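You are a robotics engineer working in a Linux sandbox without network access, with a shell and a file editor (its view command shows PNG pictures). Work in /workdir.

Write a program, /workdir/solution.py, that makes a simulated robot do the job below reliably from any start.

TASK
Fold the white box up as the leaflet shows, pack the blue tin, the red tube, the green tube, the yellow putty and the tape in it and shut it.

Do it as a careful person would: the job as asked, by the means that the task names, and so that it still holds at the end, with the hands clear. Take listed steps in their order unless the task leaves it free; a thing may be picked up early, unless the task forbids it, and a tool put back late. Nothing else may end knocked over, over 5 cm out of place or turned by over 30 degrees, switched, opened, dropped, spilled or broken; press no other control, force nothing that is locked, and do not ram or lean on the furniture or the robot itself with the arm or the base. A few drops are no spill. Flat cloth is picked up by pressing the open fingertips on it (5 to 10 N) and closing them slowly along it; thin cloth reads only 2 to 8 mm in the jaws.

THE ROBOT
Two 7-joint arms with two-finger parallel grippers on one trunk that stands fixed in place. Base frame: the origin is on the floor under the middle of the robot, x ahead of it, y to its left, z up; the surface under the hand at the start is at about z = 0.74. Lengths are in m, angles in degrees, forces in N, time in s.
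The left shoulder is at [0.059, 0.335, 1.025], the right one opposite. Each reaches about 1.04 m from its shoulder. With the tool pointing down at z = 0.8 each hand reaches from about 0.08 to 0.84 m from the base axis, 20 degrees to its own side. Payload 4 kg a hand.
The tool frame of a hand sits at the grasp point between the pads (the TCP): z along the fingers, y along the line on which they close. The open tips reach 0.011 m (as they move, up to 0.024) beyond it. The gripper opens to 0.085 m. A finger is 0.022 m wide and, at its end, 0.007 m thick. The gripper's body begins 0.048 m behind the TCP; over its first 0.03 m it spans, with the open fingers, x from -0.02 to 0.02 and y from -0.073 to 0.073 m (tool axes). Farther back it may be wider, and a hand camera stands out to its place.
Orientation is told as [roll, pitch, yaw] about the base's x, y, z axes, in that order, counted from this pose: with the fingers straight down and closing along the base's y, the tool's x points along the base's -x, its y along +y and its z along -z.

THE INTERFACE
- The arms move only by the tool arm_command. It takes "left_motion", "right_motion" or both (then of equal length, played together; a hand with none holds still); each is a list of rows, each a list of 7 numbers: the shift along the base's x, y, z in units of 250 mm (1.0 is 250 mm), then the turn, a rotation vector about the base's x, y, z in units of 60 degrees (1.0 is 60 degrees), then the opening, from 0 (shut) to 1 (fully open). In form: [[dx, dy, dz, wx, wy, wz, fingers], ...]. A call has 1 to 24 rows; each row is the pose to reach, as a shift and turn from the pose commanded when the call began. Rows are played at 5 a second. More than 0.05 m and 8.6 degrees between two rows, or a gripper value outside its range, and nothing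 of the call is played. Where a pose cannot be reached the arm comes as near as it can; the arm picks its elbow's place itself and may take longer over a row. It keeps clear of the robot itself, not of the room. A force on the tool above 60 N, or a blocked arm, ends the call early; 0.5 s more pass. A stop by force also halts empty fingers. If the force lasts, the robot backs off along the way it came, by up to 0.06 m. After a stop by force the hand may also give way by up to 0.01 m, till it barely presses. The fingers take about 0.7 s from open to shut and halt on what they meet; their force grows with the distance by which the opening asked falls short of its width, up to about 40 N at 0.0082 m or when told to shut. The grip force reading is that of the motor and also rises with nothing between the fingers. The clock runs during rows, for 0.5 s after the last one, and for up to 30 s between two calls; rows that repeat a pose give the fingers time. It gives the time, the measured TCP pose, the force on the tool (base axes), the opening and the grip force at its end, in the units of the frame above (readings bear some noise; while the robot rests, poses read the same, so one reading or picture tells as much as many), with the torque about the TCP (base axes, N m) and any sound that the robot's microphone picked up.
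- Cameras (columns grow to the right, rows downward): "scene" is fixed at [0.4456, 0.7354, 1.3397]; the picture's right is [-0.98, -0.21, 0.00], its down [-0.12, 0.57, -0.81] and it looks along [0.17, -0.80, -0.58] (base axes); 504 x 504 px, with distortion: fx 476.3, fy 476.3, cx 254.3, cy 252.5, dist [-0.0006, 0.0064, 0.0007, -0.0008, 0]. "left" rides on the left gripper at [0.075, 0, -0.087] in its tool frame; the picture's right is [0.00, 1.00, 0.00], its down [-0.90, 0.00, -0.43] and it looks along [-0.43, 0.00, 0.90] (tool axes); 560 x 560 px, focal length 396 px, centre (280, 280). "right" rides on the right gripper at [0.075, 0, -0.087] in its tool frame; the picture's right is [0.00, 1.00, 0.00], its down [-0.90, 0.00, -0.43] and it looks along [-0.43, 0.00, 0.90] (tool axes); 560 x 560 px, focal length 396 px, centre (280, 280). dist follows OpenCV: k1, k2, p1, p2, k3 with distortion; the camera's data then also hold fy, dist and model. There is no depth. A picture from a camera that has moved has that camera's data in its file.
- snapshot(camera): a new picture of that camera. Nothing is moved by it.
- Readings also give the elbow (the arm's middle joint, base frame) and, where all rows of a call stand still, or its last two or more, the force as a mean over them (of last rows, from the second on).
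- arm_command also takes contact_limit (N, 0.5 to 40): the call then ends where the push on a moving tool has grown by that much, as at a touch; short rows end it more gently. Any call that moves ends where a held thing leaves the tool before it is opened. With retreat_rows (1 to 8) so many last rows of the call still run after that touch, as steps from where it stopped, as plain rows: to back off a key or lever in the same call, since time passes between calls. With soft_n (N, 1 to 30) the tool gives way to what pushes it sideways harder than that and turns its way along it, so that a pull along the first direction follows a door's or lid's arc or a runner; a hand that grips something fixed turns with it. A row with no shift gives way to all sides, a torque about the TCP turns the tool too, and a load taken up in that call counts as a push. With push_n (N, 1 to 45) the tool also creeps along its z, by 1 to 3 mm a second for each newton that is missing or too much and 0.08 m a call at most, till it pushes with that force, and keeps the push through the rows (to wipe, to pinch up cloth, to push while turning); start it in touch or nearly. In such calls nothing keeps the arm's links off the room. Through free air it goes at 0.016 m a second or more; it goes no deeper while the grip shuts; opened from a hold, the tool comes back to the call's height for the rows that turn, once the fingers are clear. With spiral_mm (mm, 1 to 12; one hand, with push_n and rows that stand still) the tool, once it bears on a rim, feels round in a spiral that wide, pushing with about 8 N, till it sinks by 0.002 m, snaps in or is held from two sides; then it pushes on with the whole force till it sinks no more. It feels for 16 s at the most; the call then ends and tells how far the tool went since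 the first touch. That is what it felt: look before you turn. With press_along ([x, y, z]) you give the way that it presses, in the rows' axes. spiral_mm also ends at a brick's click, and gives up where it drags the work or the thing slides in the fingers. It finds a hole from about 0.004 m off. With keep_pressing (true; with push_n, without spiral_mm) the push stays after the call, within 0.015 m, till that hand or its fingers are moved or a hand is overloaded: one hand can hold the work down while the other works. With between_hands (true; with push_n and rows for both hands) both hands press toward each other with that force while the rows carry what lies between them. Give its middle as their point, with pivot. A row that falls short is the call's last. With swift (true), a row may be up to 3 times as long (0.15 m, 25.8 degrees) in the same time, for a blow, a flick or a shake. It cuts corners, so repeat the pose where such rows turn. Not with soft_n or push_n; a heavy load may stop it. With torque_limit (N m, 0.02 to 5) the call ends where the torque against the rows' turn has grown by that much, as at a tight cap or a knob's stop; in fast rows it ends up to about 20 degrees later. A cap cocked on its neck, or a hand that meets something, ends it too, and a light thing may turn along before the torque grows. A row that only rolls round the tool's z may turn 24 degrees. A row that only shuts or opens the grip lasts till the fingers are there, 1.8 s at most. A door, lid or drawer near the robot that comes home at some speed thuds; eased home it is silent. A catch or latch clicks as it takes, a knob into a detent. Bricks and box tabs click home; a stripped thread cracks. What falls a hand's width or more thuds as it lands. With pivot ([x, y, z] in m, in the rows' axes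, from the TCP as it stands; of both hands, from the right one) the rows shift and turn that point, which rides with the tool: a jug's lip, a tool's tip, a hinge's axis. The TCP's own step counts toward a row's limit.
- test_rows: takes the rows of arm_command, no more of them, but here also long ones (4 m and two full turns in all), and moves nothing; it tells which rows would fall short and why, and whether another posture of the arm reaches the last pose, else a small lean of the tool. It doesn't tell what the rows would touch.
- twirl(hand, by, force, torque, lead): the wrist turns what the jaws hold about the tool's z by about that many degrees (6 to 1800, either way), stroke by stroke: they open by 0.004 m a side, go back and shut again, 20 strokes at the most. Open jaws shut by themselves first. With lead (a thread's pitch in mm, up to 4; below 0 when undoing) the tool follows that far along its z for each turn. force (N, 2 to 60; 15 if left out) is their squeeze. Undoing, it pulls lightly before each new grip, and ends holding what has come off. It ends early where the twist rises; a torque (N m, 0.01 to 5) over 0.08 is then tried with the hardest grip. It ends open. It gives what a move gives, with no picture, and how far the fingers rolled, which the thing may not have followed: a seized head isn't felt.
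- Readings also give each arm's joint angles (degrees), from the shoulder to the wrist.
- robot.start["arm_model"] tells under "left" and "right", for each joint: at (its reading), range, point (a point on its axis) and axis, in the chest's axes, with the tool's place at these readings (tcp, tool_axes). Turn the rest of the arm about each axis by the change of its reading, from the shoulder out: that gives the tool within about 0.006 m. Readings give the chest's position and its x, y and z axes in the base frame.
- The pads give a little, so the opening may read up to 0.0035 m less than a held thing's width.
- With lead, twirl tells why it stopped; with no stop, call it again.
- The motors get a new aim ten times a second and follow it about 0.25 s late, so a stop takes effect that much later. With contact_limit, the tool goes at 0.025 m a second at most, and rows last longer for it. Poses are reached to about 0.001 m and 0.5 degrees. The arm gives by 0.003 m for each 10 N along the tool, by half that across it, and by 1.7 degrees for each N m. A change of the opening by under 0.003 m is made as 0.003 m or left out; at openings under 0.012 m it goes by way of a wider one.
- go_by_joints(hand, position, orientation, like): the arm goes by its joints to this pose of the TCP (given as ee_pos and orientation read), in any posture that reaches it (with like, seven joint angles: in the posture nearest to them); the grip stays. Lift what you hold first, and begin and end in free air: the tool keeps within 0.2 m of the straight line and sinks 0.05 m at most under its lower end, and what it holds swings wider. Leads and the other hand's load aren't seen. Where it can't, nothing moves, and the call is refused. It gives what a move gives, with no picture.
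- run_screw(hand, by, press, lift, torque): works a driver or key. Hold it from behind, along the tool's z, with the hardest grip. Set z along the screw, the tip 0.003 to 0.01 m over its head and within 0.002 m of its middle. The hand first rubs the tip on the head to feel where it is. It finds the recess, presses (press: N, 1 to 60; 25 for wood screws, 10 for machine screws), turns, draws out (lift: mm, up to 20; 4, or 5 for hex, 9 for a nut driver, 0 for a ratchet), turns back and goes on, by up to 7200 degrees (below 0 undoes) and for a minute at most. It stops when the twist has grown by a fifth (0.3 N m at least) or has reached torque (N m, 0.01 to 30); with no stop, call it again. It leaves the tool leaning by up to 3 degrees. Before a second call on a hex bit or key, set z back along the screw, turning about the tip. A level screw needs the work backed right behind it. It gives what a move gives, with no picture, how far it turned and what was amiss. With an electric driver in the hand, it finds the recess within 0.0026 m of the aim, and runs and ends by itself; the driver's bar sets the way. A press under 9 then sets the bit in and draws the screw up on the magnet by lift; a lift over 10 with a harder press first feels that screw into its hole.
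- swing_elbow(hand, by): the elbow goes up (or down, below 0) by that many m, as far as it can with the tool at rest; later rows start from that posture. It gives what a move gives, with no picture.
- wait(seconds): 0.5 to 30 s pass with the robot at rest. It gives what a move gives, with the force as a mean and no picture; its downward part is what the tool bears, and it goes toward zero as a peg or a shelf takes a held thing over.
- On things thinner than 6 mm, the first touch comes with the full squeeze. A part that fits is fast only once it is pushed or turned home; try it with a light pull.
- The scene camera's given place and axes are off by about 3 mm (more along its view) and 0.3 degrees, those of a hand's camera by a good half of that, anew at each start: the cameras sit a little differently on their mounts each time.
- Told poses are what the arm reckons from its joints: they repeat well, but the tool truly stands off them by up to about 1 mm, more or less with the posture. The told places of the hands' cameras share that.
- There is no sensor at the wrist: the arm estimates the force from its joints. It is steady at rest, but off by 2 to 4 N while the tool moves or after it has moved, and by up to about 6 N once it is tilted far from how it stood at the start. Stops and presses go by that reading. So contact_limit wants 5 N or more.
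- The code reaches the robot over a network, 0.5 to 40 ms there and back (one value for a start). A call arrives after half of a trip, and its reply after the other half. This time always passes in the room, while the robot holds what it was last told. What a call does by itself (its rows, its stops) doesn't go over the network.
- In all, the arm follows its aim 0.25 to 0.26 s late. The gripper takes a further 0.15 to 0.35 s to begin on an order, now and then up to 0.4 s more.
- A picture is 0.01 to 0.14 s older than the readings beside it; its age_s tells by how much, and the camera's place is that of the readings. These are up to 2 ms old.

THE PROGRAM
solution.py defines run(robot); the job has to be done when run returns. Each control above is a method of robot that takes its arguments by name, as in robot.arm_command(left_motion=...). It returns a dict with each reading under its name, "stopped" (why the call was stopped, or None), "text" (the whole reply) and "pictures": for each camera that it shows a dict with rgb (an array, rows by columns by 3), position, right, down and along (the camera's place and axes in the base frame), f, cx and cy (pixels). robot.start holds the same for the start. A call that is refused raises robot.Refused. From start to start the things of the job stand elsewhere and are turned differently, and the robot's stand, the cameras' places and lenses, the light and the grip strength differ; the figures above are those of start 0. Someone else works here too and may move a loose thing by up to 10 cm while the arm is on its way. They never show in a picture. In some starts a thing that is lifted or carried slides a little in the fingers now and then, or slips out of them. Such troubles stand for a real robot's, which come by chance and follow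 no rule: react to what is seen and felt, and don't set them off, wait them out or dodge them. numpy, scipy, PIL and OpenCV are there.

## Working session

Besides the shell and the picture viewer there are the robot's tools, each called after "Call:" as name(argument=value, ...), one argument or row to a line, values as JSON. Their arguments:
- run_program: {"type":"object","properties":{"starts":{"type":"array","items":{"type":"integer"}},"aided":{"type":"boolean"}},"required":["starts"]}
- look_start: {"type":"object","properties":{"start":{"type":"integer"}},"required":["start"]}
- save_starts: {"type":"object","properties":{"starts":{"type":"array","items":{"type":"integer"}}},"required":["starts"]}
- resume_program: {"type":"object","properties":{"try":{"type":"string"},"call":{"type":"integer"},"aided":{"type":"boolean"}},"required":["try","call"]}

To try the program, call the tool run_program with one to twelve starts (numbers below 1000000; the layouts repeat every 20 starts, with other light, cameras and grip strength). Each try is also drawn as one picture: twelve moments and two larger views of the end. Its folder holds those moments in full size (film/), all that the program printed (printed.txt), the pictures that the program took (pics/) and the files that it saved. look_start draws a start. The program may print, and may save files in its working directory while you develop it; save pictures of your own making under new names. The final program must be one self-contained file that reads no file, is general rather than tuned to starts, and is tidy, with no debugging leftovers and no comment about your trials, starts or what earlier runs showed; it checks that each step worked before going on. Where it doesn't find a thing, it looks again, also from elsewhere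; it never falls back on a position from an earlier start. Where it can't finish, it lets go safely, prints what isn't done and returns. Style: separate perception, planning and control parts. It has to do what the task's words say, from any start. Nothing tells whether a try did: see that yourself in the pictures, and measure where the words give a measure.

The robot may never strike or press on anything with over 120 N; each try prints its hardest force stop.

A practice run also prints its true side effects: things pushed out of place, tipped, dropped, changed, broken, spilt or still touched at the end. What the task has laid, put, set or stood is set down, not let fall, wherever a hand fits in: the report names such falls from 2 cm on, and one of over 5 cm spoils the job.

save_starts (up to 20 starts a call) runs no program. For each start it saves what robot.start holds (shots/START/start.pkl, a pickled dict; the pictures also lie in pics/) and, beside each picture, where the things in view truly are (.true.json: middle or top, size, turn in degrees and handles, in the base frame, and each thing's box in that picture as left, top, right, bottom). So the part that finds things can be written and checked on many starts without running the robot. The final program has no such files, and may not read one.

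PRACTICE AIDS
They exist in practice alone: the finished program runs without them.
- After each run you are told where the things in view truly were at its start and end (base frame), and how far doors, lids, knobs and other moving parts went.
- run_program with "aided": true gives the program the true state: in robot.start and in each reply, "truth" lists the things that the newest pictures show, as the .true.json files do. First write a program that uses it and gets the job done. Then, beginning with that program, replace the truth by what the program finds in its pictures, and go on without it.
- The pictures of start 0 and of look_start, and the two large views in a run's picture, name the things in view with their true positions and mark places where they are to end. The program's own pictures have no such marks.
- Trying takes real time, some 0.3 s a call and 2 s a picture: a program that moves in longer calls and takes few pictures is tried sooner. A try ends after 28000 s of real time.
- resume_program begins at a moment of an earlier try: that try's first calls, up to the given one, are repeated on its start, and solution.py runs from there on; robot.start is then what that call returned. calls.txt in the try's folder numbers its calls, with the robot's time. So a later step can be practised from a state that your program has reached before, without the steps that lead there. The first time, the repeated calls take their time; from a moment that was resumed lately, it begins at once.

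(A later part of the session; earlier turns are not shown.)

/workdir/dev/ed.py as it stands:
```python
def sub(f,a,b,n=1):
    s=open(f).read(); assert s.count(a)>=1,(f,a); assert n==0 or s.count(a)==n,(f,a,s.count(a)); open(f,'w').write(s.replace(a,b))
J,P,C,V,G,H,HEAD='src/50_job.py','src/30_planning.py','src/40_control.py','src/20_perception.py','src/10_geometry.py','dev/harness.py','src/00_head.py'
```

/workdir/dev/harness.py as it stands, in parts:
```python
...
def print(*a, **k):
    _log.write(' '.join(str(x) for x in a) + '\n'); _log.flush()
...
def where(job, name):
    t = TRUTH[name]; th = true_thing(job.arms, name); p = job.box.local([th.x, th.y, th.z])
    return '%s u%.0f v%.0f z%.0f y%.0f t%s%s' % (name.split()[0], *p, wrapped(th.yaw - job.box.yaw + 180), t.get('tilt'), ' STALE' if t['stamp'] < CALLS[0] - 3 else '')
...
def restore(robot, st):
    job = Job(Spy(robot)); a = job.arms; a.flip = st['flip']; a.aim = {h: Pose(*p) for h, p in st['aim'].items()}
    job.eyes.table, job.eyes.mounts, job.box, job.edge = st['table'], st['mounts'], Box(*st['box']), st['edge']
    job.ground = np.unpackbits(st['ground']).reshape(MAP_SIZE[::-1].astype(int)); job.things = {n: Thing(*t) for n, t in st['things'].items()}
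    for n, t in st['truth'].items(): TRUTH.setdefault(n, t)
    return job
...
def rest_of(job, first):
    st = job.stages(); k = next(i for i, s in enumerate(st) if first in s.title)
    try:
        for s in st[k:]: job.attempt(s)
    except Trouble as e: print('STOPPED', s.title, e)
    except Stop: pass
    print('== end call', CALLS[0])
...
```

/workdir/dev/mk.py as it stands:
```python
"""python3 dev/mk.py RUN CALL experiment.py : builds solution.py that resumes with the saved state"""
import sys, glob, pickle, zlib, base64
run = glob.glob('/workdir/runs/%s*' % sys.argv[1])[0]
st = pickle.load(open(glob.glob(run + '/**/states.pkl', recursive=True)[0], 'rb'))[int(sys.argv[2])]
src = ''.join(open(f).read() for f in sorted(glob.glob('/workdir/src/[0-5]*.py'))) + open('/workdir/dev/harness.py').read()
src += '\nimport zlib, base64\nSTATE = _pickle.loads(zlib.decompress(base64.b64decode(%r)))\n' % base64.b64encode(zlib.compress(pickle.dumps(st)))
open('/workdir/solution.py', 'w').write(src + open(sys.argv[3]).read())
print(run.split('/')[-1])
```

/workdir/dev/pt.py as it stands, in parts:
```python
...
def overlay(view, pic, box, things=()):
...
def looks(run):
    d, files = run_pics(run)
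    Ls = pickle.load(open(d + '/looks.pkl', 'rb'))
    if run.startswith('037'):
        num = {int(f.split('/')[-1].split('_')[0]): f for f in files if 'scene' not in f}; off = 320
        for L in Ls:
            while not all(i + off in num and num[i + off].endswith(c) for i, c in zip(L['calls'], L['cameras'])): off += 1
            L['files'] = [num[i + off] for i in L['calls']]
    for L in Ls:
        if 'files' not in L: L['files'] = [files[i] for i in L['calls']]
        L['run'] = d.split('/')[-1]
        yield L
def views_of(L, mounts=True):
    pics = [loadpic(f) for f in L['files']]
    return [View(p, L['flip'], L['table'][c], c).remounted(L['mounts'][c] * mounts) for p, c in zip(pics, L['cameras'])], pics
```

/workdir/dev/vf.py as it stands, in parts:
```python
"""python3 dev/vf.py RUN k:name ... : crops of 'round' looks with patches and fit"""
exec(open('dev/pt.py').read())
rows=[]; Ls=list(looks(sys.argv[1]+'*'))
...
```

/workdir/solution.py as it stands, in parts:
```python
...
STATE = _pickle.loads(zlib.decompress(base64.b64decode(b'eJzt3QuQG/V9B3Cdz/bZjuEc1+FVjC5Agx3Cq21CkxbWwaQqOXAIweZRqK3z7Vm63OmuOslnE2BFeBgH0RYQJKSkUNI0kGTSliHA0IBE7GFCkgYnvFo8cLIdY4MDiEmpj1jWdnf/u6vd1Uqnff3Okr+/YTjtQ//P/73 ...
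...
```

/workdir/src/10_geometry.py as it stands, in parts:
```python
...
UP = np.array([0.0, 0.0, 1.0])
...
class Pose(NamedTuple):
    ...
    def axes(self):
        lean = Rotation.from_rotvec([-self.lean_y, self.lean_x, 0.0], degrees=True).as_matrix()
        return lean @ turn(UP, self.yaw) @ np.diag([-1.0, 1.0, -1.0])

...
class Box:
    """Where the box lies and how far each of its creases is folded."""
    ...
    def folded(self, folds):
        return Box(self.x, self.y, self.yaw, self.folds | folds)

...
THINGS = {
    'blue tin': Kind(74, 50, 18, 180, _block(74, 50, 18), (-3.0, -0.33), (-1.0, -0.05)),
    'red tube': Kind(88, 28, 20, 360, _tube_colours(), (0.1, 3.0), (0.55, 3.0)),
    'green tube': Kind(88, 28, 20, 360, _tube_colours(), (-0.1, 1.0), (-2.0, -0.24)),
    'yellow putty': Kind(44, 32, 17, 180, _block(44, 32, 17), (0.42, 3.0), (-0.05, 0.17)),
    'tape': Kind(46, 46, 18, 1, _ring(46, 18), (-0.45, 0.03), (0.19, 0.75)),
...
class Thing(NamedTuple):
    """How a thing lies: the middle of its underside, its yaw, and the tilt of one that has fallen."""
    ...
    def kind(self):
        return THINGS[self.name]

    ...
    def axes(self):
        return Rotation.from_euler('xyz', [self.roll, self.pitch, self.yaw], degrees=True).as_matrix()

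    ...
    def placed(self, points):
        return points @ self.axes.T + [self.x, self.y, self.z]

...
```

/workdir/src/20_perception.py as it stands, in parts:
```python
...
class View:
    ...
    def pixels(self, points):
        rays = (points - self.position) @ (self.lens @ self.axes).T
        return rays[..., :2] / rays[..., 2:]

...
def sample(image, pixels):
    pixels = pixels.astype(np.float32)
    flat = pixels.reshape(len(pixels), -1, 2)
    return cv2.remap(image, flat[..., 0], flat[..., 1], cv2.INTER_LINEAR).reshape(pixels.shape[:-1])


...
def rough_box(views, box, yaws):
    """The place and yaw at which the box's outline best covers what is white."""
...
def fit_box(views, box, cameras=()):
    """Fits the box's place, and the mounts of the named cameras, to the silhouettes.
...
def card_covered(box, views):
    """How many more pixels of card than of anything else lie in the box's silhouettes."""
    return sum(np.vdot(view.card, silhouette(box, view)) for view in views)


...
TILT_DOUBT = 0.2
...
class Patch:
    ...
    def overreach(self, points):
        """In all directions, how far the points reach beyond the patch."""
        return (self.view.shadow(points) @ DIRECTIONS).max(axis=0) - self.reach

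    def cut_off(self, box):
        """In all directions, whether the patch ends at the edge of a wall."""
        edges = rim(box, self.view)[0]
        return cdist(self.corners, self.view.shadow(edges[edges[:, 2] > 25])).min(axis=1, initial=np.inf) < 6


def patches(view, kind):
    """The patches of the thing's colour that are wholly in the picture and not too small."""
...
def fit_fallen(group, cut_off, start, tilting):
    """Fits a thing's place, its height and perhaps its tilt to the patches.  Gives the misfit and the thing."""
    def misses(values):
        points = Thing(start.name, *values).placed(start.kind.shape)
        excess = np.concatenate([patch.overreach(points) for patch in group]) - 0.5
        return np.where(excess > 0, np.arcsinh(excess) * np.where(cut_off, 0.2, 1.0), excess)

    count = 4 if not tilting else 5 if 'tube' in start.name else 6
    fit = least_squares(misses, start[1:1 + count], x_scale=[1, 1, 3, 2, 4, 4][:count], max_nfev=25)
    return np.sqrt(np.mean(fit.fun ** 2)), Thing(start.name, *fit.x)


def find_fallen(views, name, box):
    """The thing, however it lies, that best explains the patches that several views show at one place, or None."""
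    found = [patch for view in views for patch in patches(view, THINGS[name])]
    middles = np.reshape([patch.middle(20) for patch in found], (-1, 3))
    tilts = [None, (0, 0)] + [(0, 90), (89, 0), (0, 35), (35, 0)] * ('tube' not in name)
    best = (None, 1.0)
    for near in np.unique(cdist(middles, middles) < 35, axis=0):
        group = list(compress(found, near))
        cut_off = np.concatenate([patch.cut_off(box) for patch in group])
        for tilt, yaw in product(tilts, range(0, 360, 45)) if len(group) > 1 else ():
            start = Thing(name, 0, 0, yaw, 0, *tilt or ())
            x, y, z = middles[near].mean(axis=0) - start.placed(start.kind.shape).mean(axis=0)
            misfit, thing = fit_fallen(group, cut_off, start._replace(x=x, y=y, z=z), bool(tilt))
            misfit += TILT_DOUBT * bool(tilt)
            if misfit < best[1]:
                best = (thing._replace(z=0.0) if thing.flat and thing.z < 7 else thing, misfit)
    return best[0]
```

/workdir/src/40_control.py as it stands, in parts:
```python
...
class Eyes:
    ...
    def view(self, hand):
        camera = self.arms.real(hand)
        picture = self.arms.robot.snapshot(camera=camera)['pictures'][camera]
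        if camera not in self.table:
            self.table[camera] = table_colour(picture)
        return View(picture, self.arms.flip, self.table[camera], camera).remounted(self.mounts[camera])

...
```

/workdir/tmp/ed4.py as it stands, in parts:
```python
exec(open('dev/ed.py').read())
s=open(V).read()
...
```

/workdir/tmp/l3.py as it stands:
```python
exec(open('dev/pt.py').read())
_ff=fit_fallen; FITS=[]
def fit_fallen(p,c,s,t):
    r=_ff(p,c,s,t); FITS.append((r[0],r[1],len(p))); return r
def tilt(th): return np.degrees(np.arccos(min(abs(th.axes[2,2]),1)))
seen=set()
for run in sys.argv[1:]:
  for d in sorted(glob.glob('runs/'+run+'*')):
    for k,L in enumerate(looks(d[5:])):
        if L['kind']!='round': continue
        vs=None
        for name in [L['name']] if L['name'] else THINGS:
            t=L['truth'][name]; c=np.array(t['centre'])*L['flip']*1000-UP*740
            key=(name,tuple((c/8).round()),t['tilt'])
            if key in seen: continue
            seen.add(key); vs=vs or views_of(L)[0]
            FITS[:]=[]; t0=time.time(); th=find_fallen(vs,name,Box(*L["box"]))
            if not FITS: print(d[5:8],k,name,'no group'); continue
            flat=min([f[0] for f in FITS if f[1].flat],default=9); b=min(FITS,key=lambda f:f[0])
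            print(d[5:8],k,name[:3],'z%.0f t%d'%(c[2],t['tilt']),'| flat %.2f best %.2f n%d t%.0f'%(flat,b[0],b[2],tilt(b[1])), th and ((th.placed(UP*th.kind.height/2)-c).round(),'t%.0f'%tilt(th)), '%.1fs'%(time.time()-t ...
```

View /workdir/tmp/m.png

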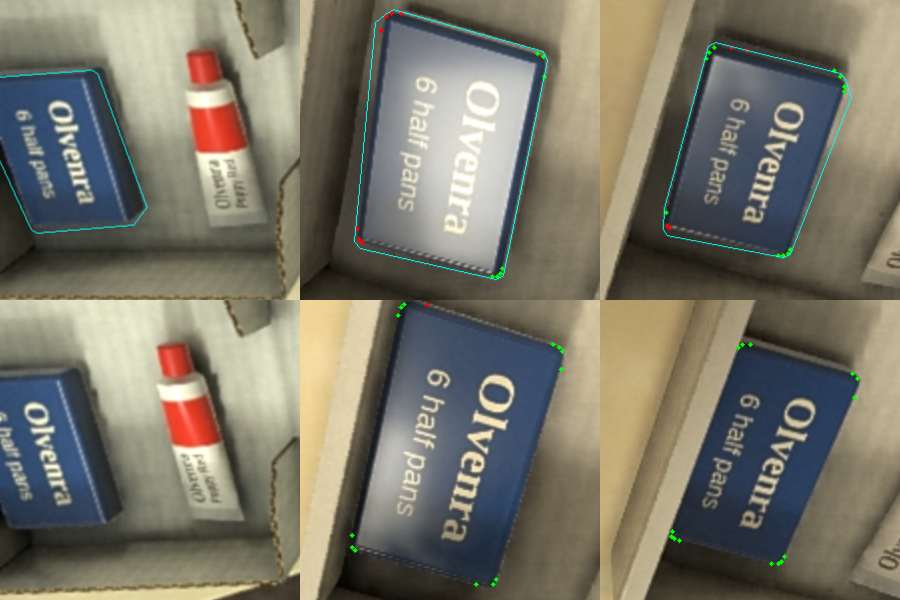

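```bash
cd /workdir && cat > tmp/l4.py <<'E'
exec(open('dev/pt.py').read())
L=list(looks('060*'))[32]; name='blue tin'; vs,ps=views_of(L); box=Box(*L['box'])
c=np.array(L['truth'][name]['centre'])*L['flip']*1000-UP*740; print(c,L['truth'][name]['yaw'])
g=[p for v in vs for p in patches(v,THINGS[name])]; cut=np.concatenate([p.cut_off(box) for p in g])
for yaw in (0,45,90,135):
    m,t=fit_fallen(g,cut,Thing(name,c[0],c[1],yaw,11),False); print(m,np.array(t[1:]))
T=Thing(name,c[0],c[1],L['truth'][name]['yaw'],1.5)
for p in g: print(p.view.position, p.overreach(T.placed(T.kind.shape)).round().astype(int))
E
python3 tmp/l4.py
```

```text
[517. 127.  11.] 164.0
2.5105913901096306 [524.2 123.3   1.   32.    0.    0. ]
2.799665990959667 [542.2 115.7  45.   89.3   0.    0. ]
4.691809034277413 [525.6 126.3  92.5  37.1   0.    0. ]
3.868330783730034 [522.5 124.2 138.7  25.2   0.    0. ]
[560.3  63.9 279.4] [ 0  0  0  0  0  0  0  0  0  1  0  0  0  0  0  0  0  0  0  0  0 -1  0  0  0  0  1  2  2  1  1  1  1  1  1  1]
[635.1 124.3 279.7] [ 4  4  4  3  3  3  2  1  1  2  1  1  1  1  1  0  0  0  0  0  0  0  0  0  0 -1  0  0  0  0  1  1  1  1  1  3]
```

```bash
cd /workdir && python3 - <<'E'
exec(open('dev/ed.py').read())
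sub(V,'''        return np.where(excess > 0, np.arcsinh(excess) * np.where(cut_off, 0.2, 1.0), excess)

    count = 4 if not tilting else 5 if 'tube' in start.name else 6
    fit = least_squares(misses, start[1:1 + count], x_scale=[1, 1, 3, 2, 4, 4][:count], max_nfev=25)
    return np.sqrt(np.mean(fit.fun ** 2)), Thing(start.name, *fit.x)
''','''        return np.where(cut_off & (excess > 0), 0.1 * excess, excess)

    count = 4 if not tilting else 5 if 'tube' in start.name else 6
    fit = least_squares(misses, start[1:1 + count], loss='soft_l1', x_scale=[1, 1, 3, 2, 4, 4][:count], max_nfev=25)
    return np.sqrt(2 * fit.cost / len(fit.fun)), Thing(start.name, *fit.x)
''')
sub(V,"range(0, 360, 45)) if len(group)","range(5, 360, 45)) if len(group)")
E
python3 tmp/l4.py | head -5;  python3 tmp/l3.py 060 2>&1 | sed 's/array//' | cut -c1-200
```

```text
[517. 127.  11.] 164.0
0.5857363876066152 [516.7 126.9 -15.7   2.9   0.    0. ]
3.0766959743178406 [516.9 128.7  49.    4.7   0.    0. ]
2.8688688496474306 [523.7 130.4  84.3  20.4   0.    0. ]
0.5857363876064456 [516.7 126.9 164.3   2.9   0.    0. ]
060 1 blu z11 t0 | flat 0.84 best 0.75 n3 t4 (([ 0., -0., -2.]), 't0') 0.5s
060 3 red z12 t44 | flat 0.74 best 0.72 n3 t4 (([-0., -0., -2.]), 't0') 0.2s
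060 5 red z10 t10 | flat 0.68 best 0.65 n3 t3 (([-0.,  1., -0.]), 't0') 0.2s
060 7 red z10 t10 | flat 0.61 best 0.61 n3 t0 (([1., 2., 0.]), 't0') 0.2s
060 11 gre z8 t10 | flat 0.66 best 0.61 n2 t5 (([-0.,  1.,  2.]), 't0') 0.2s
060 14 yel z8 t0 | flat 0.38 best 0.35 n2 t4 (([0., 0., 0.]), 't0') 0.5s
060 17 yel z8 t0 | flat 0.52 best 0.47 n2 t7 (([ 0., -0.,  0.]), 't0') 0.5s
060 19 yel z8 t0 | flat 0.45 best 0.41 n2 t7 (([0., 0., 0.]), 't0') 0.5s
060 21 yel z8 t0 | flat 0.55 best 0.47 n2 t8 (([ 0., -1.,  0.]), 't0') 0.5s
060 25 tap z9 t0 | flat 0.74 best 0.62 n2 t8 (([ 0., -0.,  0.]), 't0') 0.5s
060 32 blu z11 t0 | flat 0.59 best 0.36 n2 t8 (([-0., -0.,  5.]), 't8') 0.5s
060 32 red z10 t10 | flat 0.69 best 0.66 n3 t2 (([0., 1., 0.]), 't0') 0.2s
060 32 green tube no group
060 32 yellow putty no group
060 34 blu z11 t0 | flat 0.91 best 0.82 n3 t6 (([ 0.,  0., -2.]), 't0') 0.5s
060 36 blu z11 t0 | flat 1.00 best 0.88 n3 t7 (([ 1.,  1., -2.]), 't0') 0.5s
060 38 blu z11 t0 | flat 1.15 best 0.83 n3 t29 None 0.5s
060 40 blu z11 t0 | flat 1.48 best 0.98 n2 t37 None 0.4s
060 42 blu z11 t0 | flat 1.38 best 0.85 n2 t36 None 0.4s
060 46 blu z11 t0 | flat 1.45 best 0.97 n2 t38 None 0.4s
060 48 blu z11 t0 | flat 1.42 best 0.91 n2 t37 None 0.4s
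060 52 blu z11 t0 | flat 1.51 best 0.96 n2 t40 None 0.4s
060 54 blu z11 t0 | flat 1.52 best 0.90 n2 t38 None 0.4s
060 59 red z10 t10 | flat 0.71 best 0.67 n3 t3 (([-1., -0.,  0.]), 't0') 0.2s
060 61 blu z11 t0 | flat 1.45 best 0.94 n2 t38 None 0.4s
060 63 blu z11 t0 | flat 0.68 best 0.61 n3 t2 (([-1.,  0., -2.]), 't0') 0.5s
060 65 blu z11 t0 | flat 0.55 best 0.49 n2 t4 (([-1., -0., -2.]), 't0') 0.4s
060 68 red z10 t10 | flat 0.71 best 0.67 n3 t3 (([-1., -0., -0.]), 't0') 0.2s
```

```bash
cd /workdir && python3 - <<'E'
exec(open('dev/ed.py').read())
sub(V,'''            misfit += TILT_DOUBT * bool(tilt)
            if misfit < best[1]:
''','''            misfit += TILT_DOUBT * bool(tilt)
            if misfit < best[1] and (thing.flat or abs(thing.axes[2, 2]) < 0.97):
''')
sub(V,"best = (None, 1.0)","best = (None, 1.3)")
E
sed -n '/^def fit_fallen/,$p' src/20_perception.py
cat dev/drop.py > dev/e1.py; cat >> dev/e1.py <<'E'
def run(robot):
    OPT['cap'] = 700
    job = restore(robot, STATE); rest_of(job, 'pack the blue')
E
python3 dev/mk.py 059_start140 458 dev/e1.py
```

```text
def fit_fallen(group, cut_off, start, tilting):
    """Fits a thing's place, its height and perhaps its tilt to the patches.  Gives the misfit and the thing."""
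    def misses(values):
        points = Thing(start.name, *values).placed(start.kind.shape)
        excess = np.concatenate([patch.overreach(points) for patch in group]) - 0.5
        return np.where(cut_off & (excess > 0), 0.1 * excess, excess)

    count = 4 if not tilting else 5 if 'tube' in start.name else 6
    fit = least_squares(misses, start[1:1 + count], loss='soft_l1', x_scale=[1, 1, 3, 2, 4, 4][:count], max_nfev=25)
    return np.sqrt(2 * fit.cost / len(fit.fun)), Thing(start.name, *fit.x)


def find_fallen(views, name, box):
    """The thing, however it lies, that best explains the patches that several views show at one place, or None."""
    found = [patch for view in views for patch in patches(view, THINGS[name])]
    middles = np.reshape([patch.middle(20) for patch in found], (-1, 3))
    tilts = [None, (0, 0)] + [(0, 90), (89, 0), (0, 35), (35, 0)] * ('tube' not in name)
    best = (None, 1.3)
    for near in np.unique(cdist(middles, middles) < 35, axis=0):
        group = list(compress(found, near))
        cut_off = np.concatenate([patch.cut_off(box) for patch in group])
        for tilt, yaw in product(tilts, range(5, 360, 45)) if len(group) > 1 else ():
            start = Thing(name, 0, 0, yaw, 0, *tilt or ())
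            x, y, z = middles[near].mean(axis=0) - start.placed(start.kind.shape).mean(axis=0)
            misfit, thing = fit_fallen(group, cut_off, start._replace(x=x, y=y, z=z), bool(tilt))
            misfit += TILT_DOUBT * bool(tilt)
            if misfit < best[1] and (thing.flat or abs(thing.axes[2, 2]) < 0.97):
                best = (thing._replace(z=0.0) if thing.flat and thing.z < 7 else thing, misfit)
    return best[0]


059_start140
```

Call:
resume_program(
  try="059_start140",
  call=458,
  aided=true,
)

```text
start 140: the program ran to its end; ended at 1605 s after 458 calls; force stops 0; side effects: none; picture: runs/061_start140/film.png
truly, at the start (base frame, m): white box middle [0.667, 0.048, 0.741], turned 143.0 degrees; blue tin middle [0.655, 0.324, 0.749], turned -92.0 degrees; white box inside top [0.666, 0.046, 0.742], turned 143.0 degrees; red tube middle [0.53, 0.303, 0.748], turned -18.0 degrees; green tube middle [0.503, -0.265, 0.748], turned -8.0 degrees; yellow putty middle [0.624, -0.333, 0.748], turned -124.0 degrees; tape middle [0.665, -0.253, 0.749], turned 2.0 degrees; white box lid flap middle [0.493, -0.18, 0.741], turned to 0.0 degrees (shut 90.0, open 0.0); white box lid middle [0.548, -0.108, 0.741], turned to 0.0 degrees (shut 90.0, open 0.0); white box left lid wing middle [0.622, -0.169, 0.741], turned to 0.0 degrees (shut 90.0, open 0.0); white box right lid wing middle [0.47, -0.052, 0.741], turned to 0.0 degrees (shut 90.0, open 0.0); white box right back ear middle [0.523, 0.032, 0.741], turned to 0.0 degrees (shut 90.0, open 0.0); white box right side middle [0.583, 0.112, 0.741], turned to -0.0 degrees (shut 90.0, open 0.0); white box back wall middle [0.606, -0.032, 0.741], turned to -0.0 degrees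 (shut 90.0, open 0.0); white box left back ear middle [0.69, -0.095, 0.741], turned to 0.0 degrees (shut 90.0, open 0.0); white box right front ear middle [0.645, 0.192, 0.741], turned to -0.0 degrees (shut 90.0, open 0.0)
truly, at the end (base frame, m): white box middle [0.508, 0.089, 0.741], turned -179.0 degrees; white box inside top [0.508, 0.088, 0.742], turned -179.0 degrees; white box wall top middle [0.506, 0.162, 0.79], turned to 82.3 degrees (shut 90.0, open 0.0); white box lid middle [0.508, 0.083, 0.79], turned to 92.7 degrees (shut 90.0, open 0.0); white box lid flap middle [0.506, 0.155, 0.769], turned to 87.1 degrees (shut 90.0, open 0.0); white box inner wall middle [0.506, 0.159, 0.767], turned to 96.8 degrees (shut 90.0, open 0.0); white box front wall middle [0.506, 0.165, 0.766], turned to 89.5 degrees (shut 90.0, open 0.0); white box back wall middle [0.51, 0.013, 0.766], turned to 87.4 degrees (shut 90.0, open 0.0); white box left back ear middle [0.564, 0.018, 0.766], turned to 89.4 degrees (shut 90.0, open 0.0); white box left front ear middle [0.558, 0.163, 0.766], turned to 89.6 degrees (shut 90.0, open 0.0); white box left lid wing middle [0.586, 0.088, 0.771], turned to 87.7 degrees (shut 90.0, open 0.0); white box right lid wing middle [0.43, 0.084, 0.771], turned to 87.8 degrees (shut 90.0, open 0.0); white box left side middle [0.589, 0.091, 0.766], turned to 89.2 degrees (shut 90.0, open 0.0); white box right side middle [0.426, 0.087, 0.766], turned to 89.2 degrees (shut 90.0, open 0.0); frame thumb nut middle [0.598, 0.43, 0.746], turned -90.0 degrees; frame thumb nut middle [0.652, 0.43, 0.746], turned -90.0 degrees
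truly, parts that move: white box lid flap turns from 90 (shut) to 0 (open) degrees: 0 at the start, 0 to 101.9 on the way, 87.1 at the end; white box lid turns from 90 (shut) to 0 (open) degrees: 0 at the start, -9.7 to 92.7 on the way, 92.7 at the end; white box left lid wing turns from 90 (shut) to 0 (open) degrees: 0 at the start, 0 to 87.7 on the way, 87.7 at the end; white box right lid wing turns from 90 (shut) to 0 (open) degrees: 0 at the start, 0 to 87.8 on the way, 87.8 at the end; white box right back ear turns from 90 (shut) to 0 (open) degrees: 0 at the start, 0 to 91.5 on the way, 89.4 at the end; white box right side turns from 90 (shut) to 0 (open) degrees: -0 at the start, -0 to 89.2 on the way, 89.2 at the end; white box back wall turns from 90 (shut) to 0 (open) degrees: -0 at the start, -0 to 90.5 on the way, 87.4 at the end; white box left back ear turns from 90 (shut) to 0 (open) degrees: 0 at the start, 0 to 90.6 on the way, 89.4 at the end
```

```bash
cd /workdir && python3 dev/sum2.py | cut -c1-1500
```

```text
#### 061_start140
[blue 0] c bL DROP@14 (110,83,181.1) BACK~32 {u-51 v-131 z9 y175 t180 ~0} c bL c
[red 51] c rL DROP@64 . BACK~32 {u18 v-51 z28 y6 t10 e[-1 1 4] ~0} <RAKE L [2 -54 41] > [-5 -25] call 87> . BACK~32 {u12 v-29 z28 y11 t10 e[-1 1 4] ~0} c rLg8 c
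[green 126] c gR DROP@143 . BACK~29 {u-84 v85 z16 y14 t143 e[2 0 4] ~21} <RAKE L [-100 81 26] > [-129 74] call 166> <SHORT {'BACK': 8}> . BACK~8 {u-90 v85 z11 y18 t165 ~0} c gLg3 c
[yellow 205] c yR DROP@221 . {u-57 v103 z14 y-169 t6 e[1 -1 -6] ~0} c z14 err 0.6 -2.7 -1 yRPARK c c yR c
[tape 275] c tR DROP@289 . {u-53 v3 z20 y-16 t25 ~26} <RAKE L [-55 9 37] > [-47 -20] call 312> . {u-51 v-1 z19 y-18 t24 ~24} <RAKE L [-51 6 37] > [-52 -24] call 336> . {u-52 v-20 z11 y-23 t0 ~0} {u-52 v-20 z11 y-23 t0 ~0} tLg5 c
[check_packing 385] .
[shut_lid 403] <SHORT {'LID': 46}> (110,87,181.5) BACK=88 LID=92(46) FLAP=88
[shut_lid 431] . BACK=87 LID=93 FLAP=87
[end 458]
```

```bash
cd /workdir && cat > tmp/l5.py <<'E'
exec(open('dev/pt.py').read())
Ls=[L for L in looks('061*') if L['kind']=='box' and L['step']=='shut_lid']; L=Ls[0]
vs,ps=views_of(L); box=Box(*L['before']); folds=L['want']; print(L['before'][:3],{k:round(v) for k,v in box.folds.items() if k in folds})
ranges = {name: np.linspace(angle, box.folds[name], 25) for name, angle in folds.items() if angle > box.folds[name] + 6}
for k in (0,12,24):
    t=box.folded(folds | {n:a[k] for n,a in ranges.items()}); t,_,sh=fit_box(vs,rough_box(vs,t,box.yaw+np.arange(-24,25,4))); print(k,card_covered(t,vs),sh,np.array([t.x,t.y,t.yaw]))
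    if k==0:
        for n,a in ranges.items(): print(n,[int(card_covered(t.folded({n:x}),vs)-card_covered(t,vs)) for x in a])
f=Box(*L['found'])
cv2.imwrite('tmp/m.png',np.hstack([overlay(v,p,f) for v,p in zip(vs,ps)]+[cv2.cvtColor((vs[1].card*127+128).astype(np.uint8),cv2.COLOR_GRAY2BGR)]))
E
python3 tmp/l5.py
```

```text
(np.float64(509.0889437558923), np.float64(85.72568476549615), np.float64(181.30201334138084)) {'back wall': 8, 'lid': 0, 'flap': 54}
0 46842.098 0.6494565217391305 [507.6  86.7 181.5]
back wall [0, 291, -251, -880, -1575, -2064, -2602, -2973, -3496, -3995, -4800, -5579, -6462, -7435, -8167, -8711, -8998, -9179, -8742, -6694, -1792, 3187, 6312, 6349, 5947]
lid [0, -76, -968, -1950, -3026, -4129, -5226, -6567, -7736, -8801, -9838, -11114, -12458, -13995, -15372, -16433, -17418, -18160, -17470, -12533, -5817, -1982, -2534, -5720, -8230]
flap [0, 0, 0, 0, 0, 0, 0, 0, 0, 0, 0, 0, 0, 0, 0, 0, 0, 0, 0, 0, -191, -561, -1030, -1421, -1746]
12 42908.777 0.6292428198433421 [507.6  87.  181.5]
24 37421.113 0.6796407185628742 [507.7  86.9 181.5]
```

View /workdir/tmp/m.png

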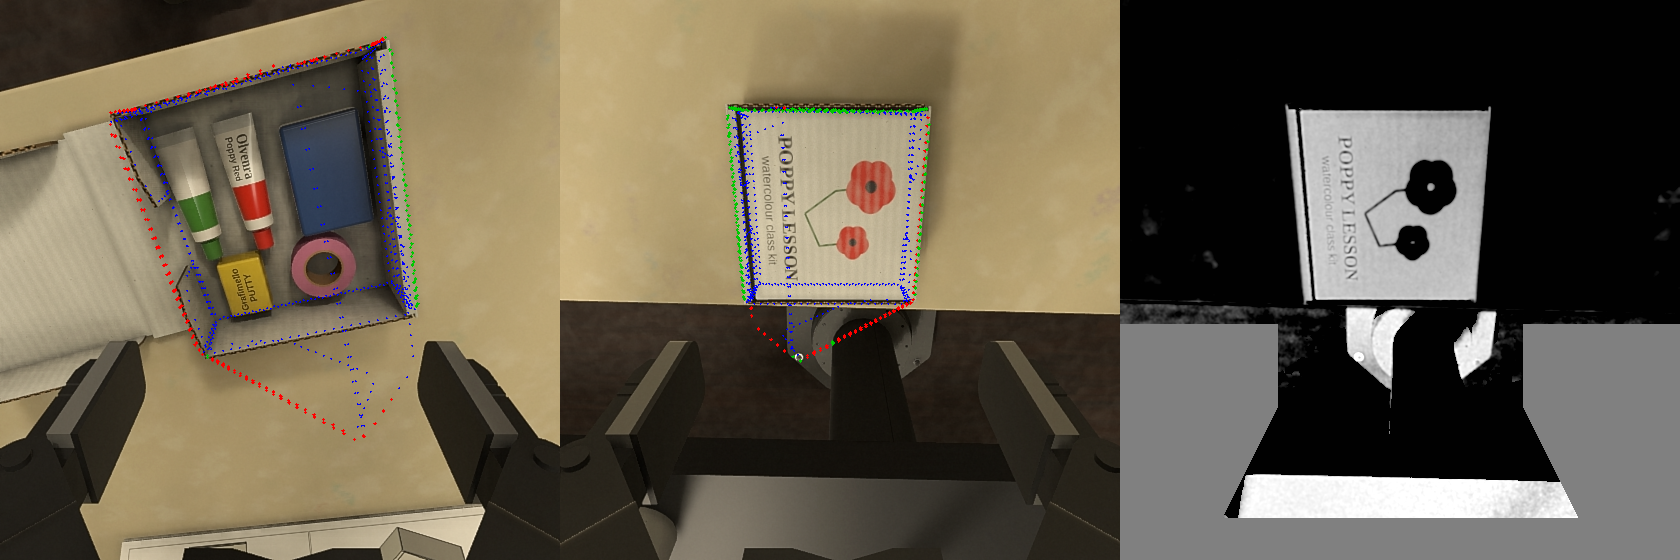

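```bash
cd /workdir && python3 - <<'E'
exec(open('dev/ed.py').read())
sub('dev/pt.py',"    for L in Ls:\n        if 'files' not in L: L['files'] = [files[i] for i in L['calls']]","    off = next((o for o in range(4) if all(i + o < len(files) and files[i + o].endswith(c) for L in Ls for i, c in zip(L['calls'], L['cameras']))), 0)\n    for L in Ls:\n        if 'files' not in L: L['files'] = [files[i + off] for i in L['calls']]")
E
python3 tmp/l5.py; python3 tmp/l3.py 061 2>&1 | sed 's/array//' | cut -c1-200
```

```text
(np.float64(509.0889437558923), np.float64(85.72568476549615), np.float64(181.30201334138084)) {'back wall': 8, 'lid': 0, 'flap': 54}
0 42985.84 0.5348189415041783 [506.5  86.4 181.4]
back wall [0, -602, -1345, -1930, -2460, -2925, -3882, -4790, -5718, -6632, -7768, -9000, -10241, -11659, -12800, -13917, -14686, -15161, -15267, -15188, -15146, -15322, -16111, -18911, -21724]
lid [0, -9, -130, -134, -88, -2, 93, 345, 461, 456, 458, 585, 706, 632, 442, 25, -377, -1203, -2450, -3435, -3996, -5580, -8807, -12681, -16238]
flap [0, 0, 0, 0, 0, 0, 0, 0, 0, 0, 0, 0, 0, 0, 0, 0, 0, 0, 0, 0, 87, 185, 207, 116, 22]
12 33012.54 0.34185303514376997 [505.4 121.8 180.7]
24 11445.024 0.26200873362445415 [502.3 321.3 181.2]
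061 1 blu z9 t180 | flat 0.58 best 0.58 n3 t1 (([-0.,  0., -0.]), 't0') 0.5s
061 3 red z28 t10 | flat 0.77 best 0.75 n3 t2 (([-1.,  1.,  4.]), 't0') 0.2s
061 5 red z28 t10 | flat 0.75 best 0.73 n3 t3 (([-1.,  1.,  4.]), 't0') 0.2s
061 7 gre z16 t143 | flat 1.17 best 0.71 n3 t21 (([2., 0., 4.]), 't21') 0.2s
061 9 gre z11 t165 | flat 0.77 best 0.60 n3 t9 (([-1.,  0., -1.]), 't0') 0.2s
061 11 yel z14 t6 | flat 1.21 best 1.14 n3 t21 (([ 1., -1., -6.]), 't0') 0.6s
061 13 tap z20 t25 | flat 1.16 best 0.92 n3 t26 (([-0.,  1.,  1.]), 't26') 0.6s
061 15 tap z19 t24 | flat 1.14 best 0.93 n3 t24 (([0., 1., 2.]), 't24') 0.6s
061 17 tap z11 t0 | flat 0.82 best 0.80 n3 t21 (([ 0.,  1., -2.]), 't0') 0.6s
061 20 blu z11 t180 | flat 0.66 best 0.61 n3 t4 (([-0.,  1., -2.]), 't0') 0.5s
061 20 red z10 t10 | flat 0.72 best 0.71 n3 t1 (([-1.,  1.,  0.]), 't0') 0.3s
061 20 gre z10 t170 | flat 0.90 best 0.90 n3 t2 (([-0.,  0.,  0.]), 't0') 0.2s
061 20 yel z11 t0 | flat 0.53 best 0.52 n3 t3 (([-0.,  1., -2.]), 't0') 0.6s
061 20 tap z11 t0 | flat 0.85 best 0.74 n3 t34 (([-0., -0., -2.]), 't0') 0.6s
```

View /workdir/tmp/m.png

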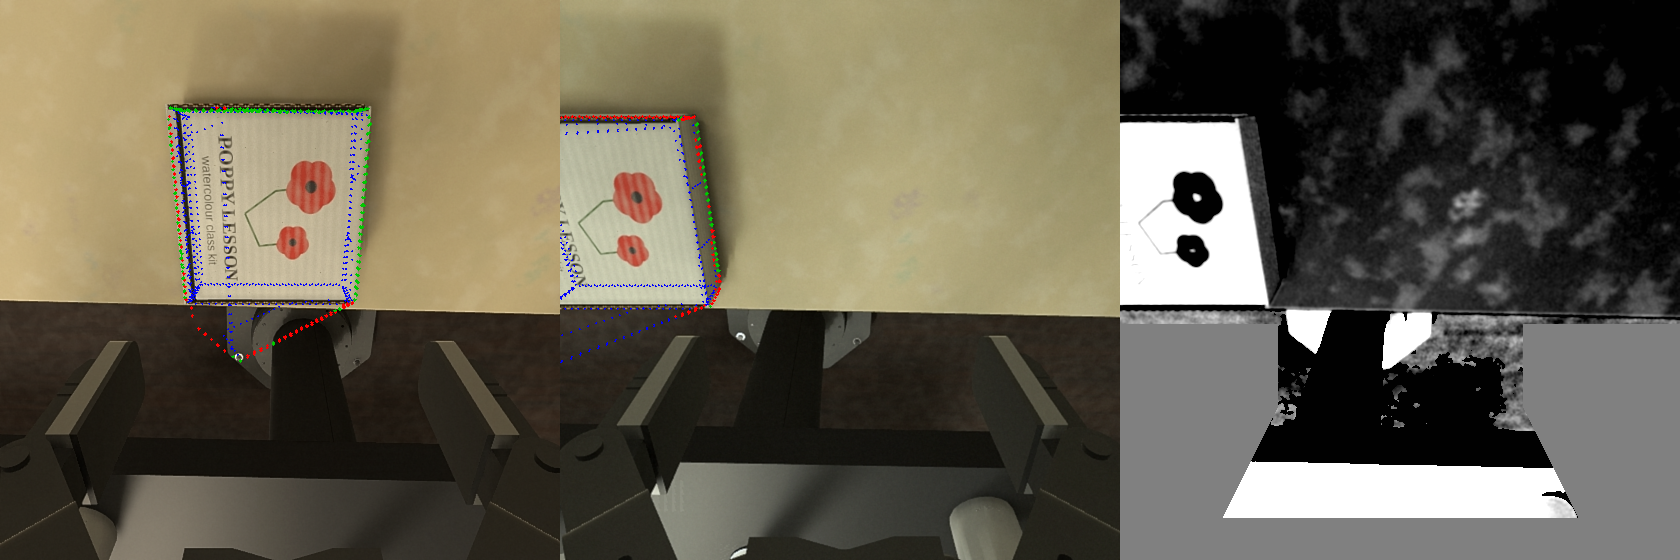

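```bash
cd /workdir && cat > tmp/l6.py <<'E'
exec(open('dev/pt.py').read())
for run in ('055_start120','055_start122','055_start123','055_start129','055_start130','055_start131','055_start132','055_start133','055_start134','055_start137','061'):
    L=[L for L in looks(run+'*') if L['kind']=='box' and L['step']=='shut_lid'][0]; vs,ps=views_of(L); out=[]
    for v in vs:
        P=np.array([(x,y,-735) for x in range(-150,260,6) for y in range(-250,250,6)],float)
        on=v.position[:2]+(P-v.position)[:,:2]*(v.position[2]/(v.position[2]+735))
        P=P[on[:,0]<L['true'][0]-135]; px=v.pixels(P); ok=sample(v.clear,px)>0.99
        c=sample(v.card,px)[ok]; l=sample(np.ascontiguousarray(v.colour[...,2]),px)[ok]
        out.append((int((c>0.3).sum()),np.percentile(l[c>0.3],[50,90,99]).round(2).tolist() if (c>0.3).any() else None))
    print(run,out)
E
python3 tmp/l6.py
```

```text
055_start120 [(753, [-0.97, -0.86, -0.75]), (324, [-0.87, -0.74, -0.32])]Traceback (most recent call last):
  File "/workdir/tmp/l6.py", line 7, in <module>
    P=P[on[:,0]<L['true'][0]-135]; px=v.pixels(P); ok=sample(v.clear,px)>0.99
                                                      ~~~~~~^^^^^^^^^^^^
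  File "<string>", line 358, in sample
ValueError: cannot reshape array of size 0 into shape (0,newaxis,2)
```

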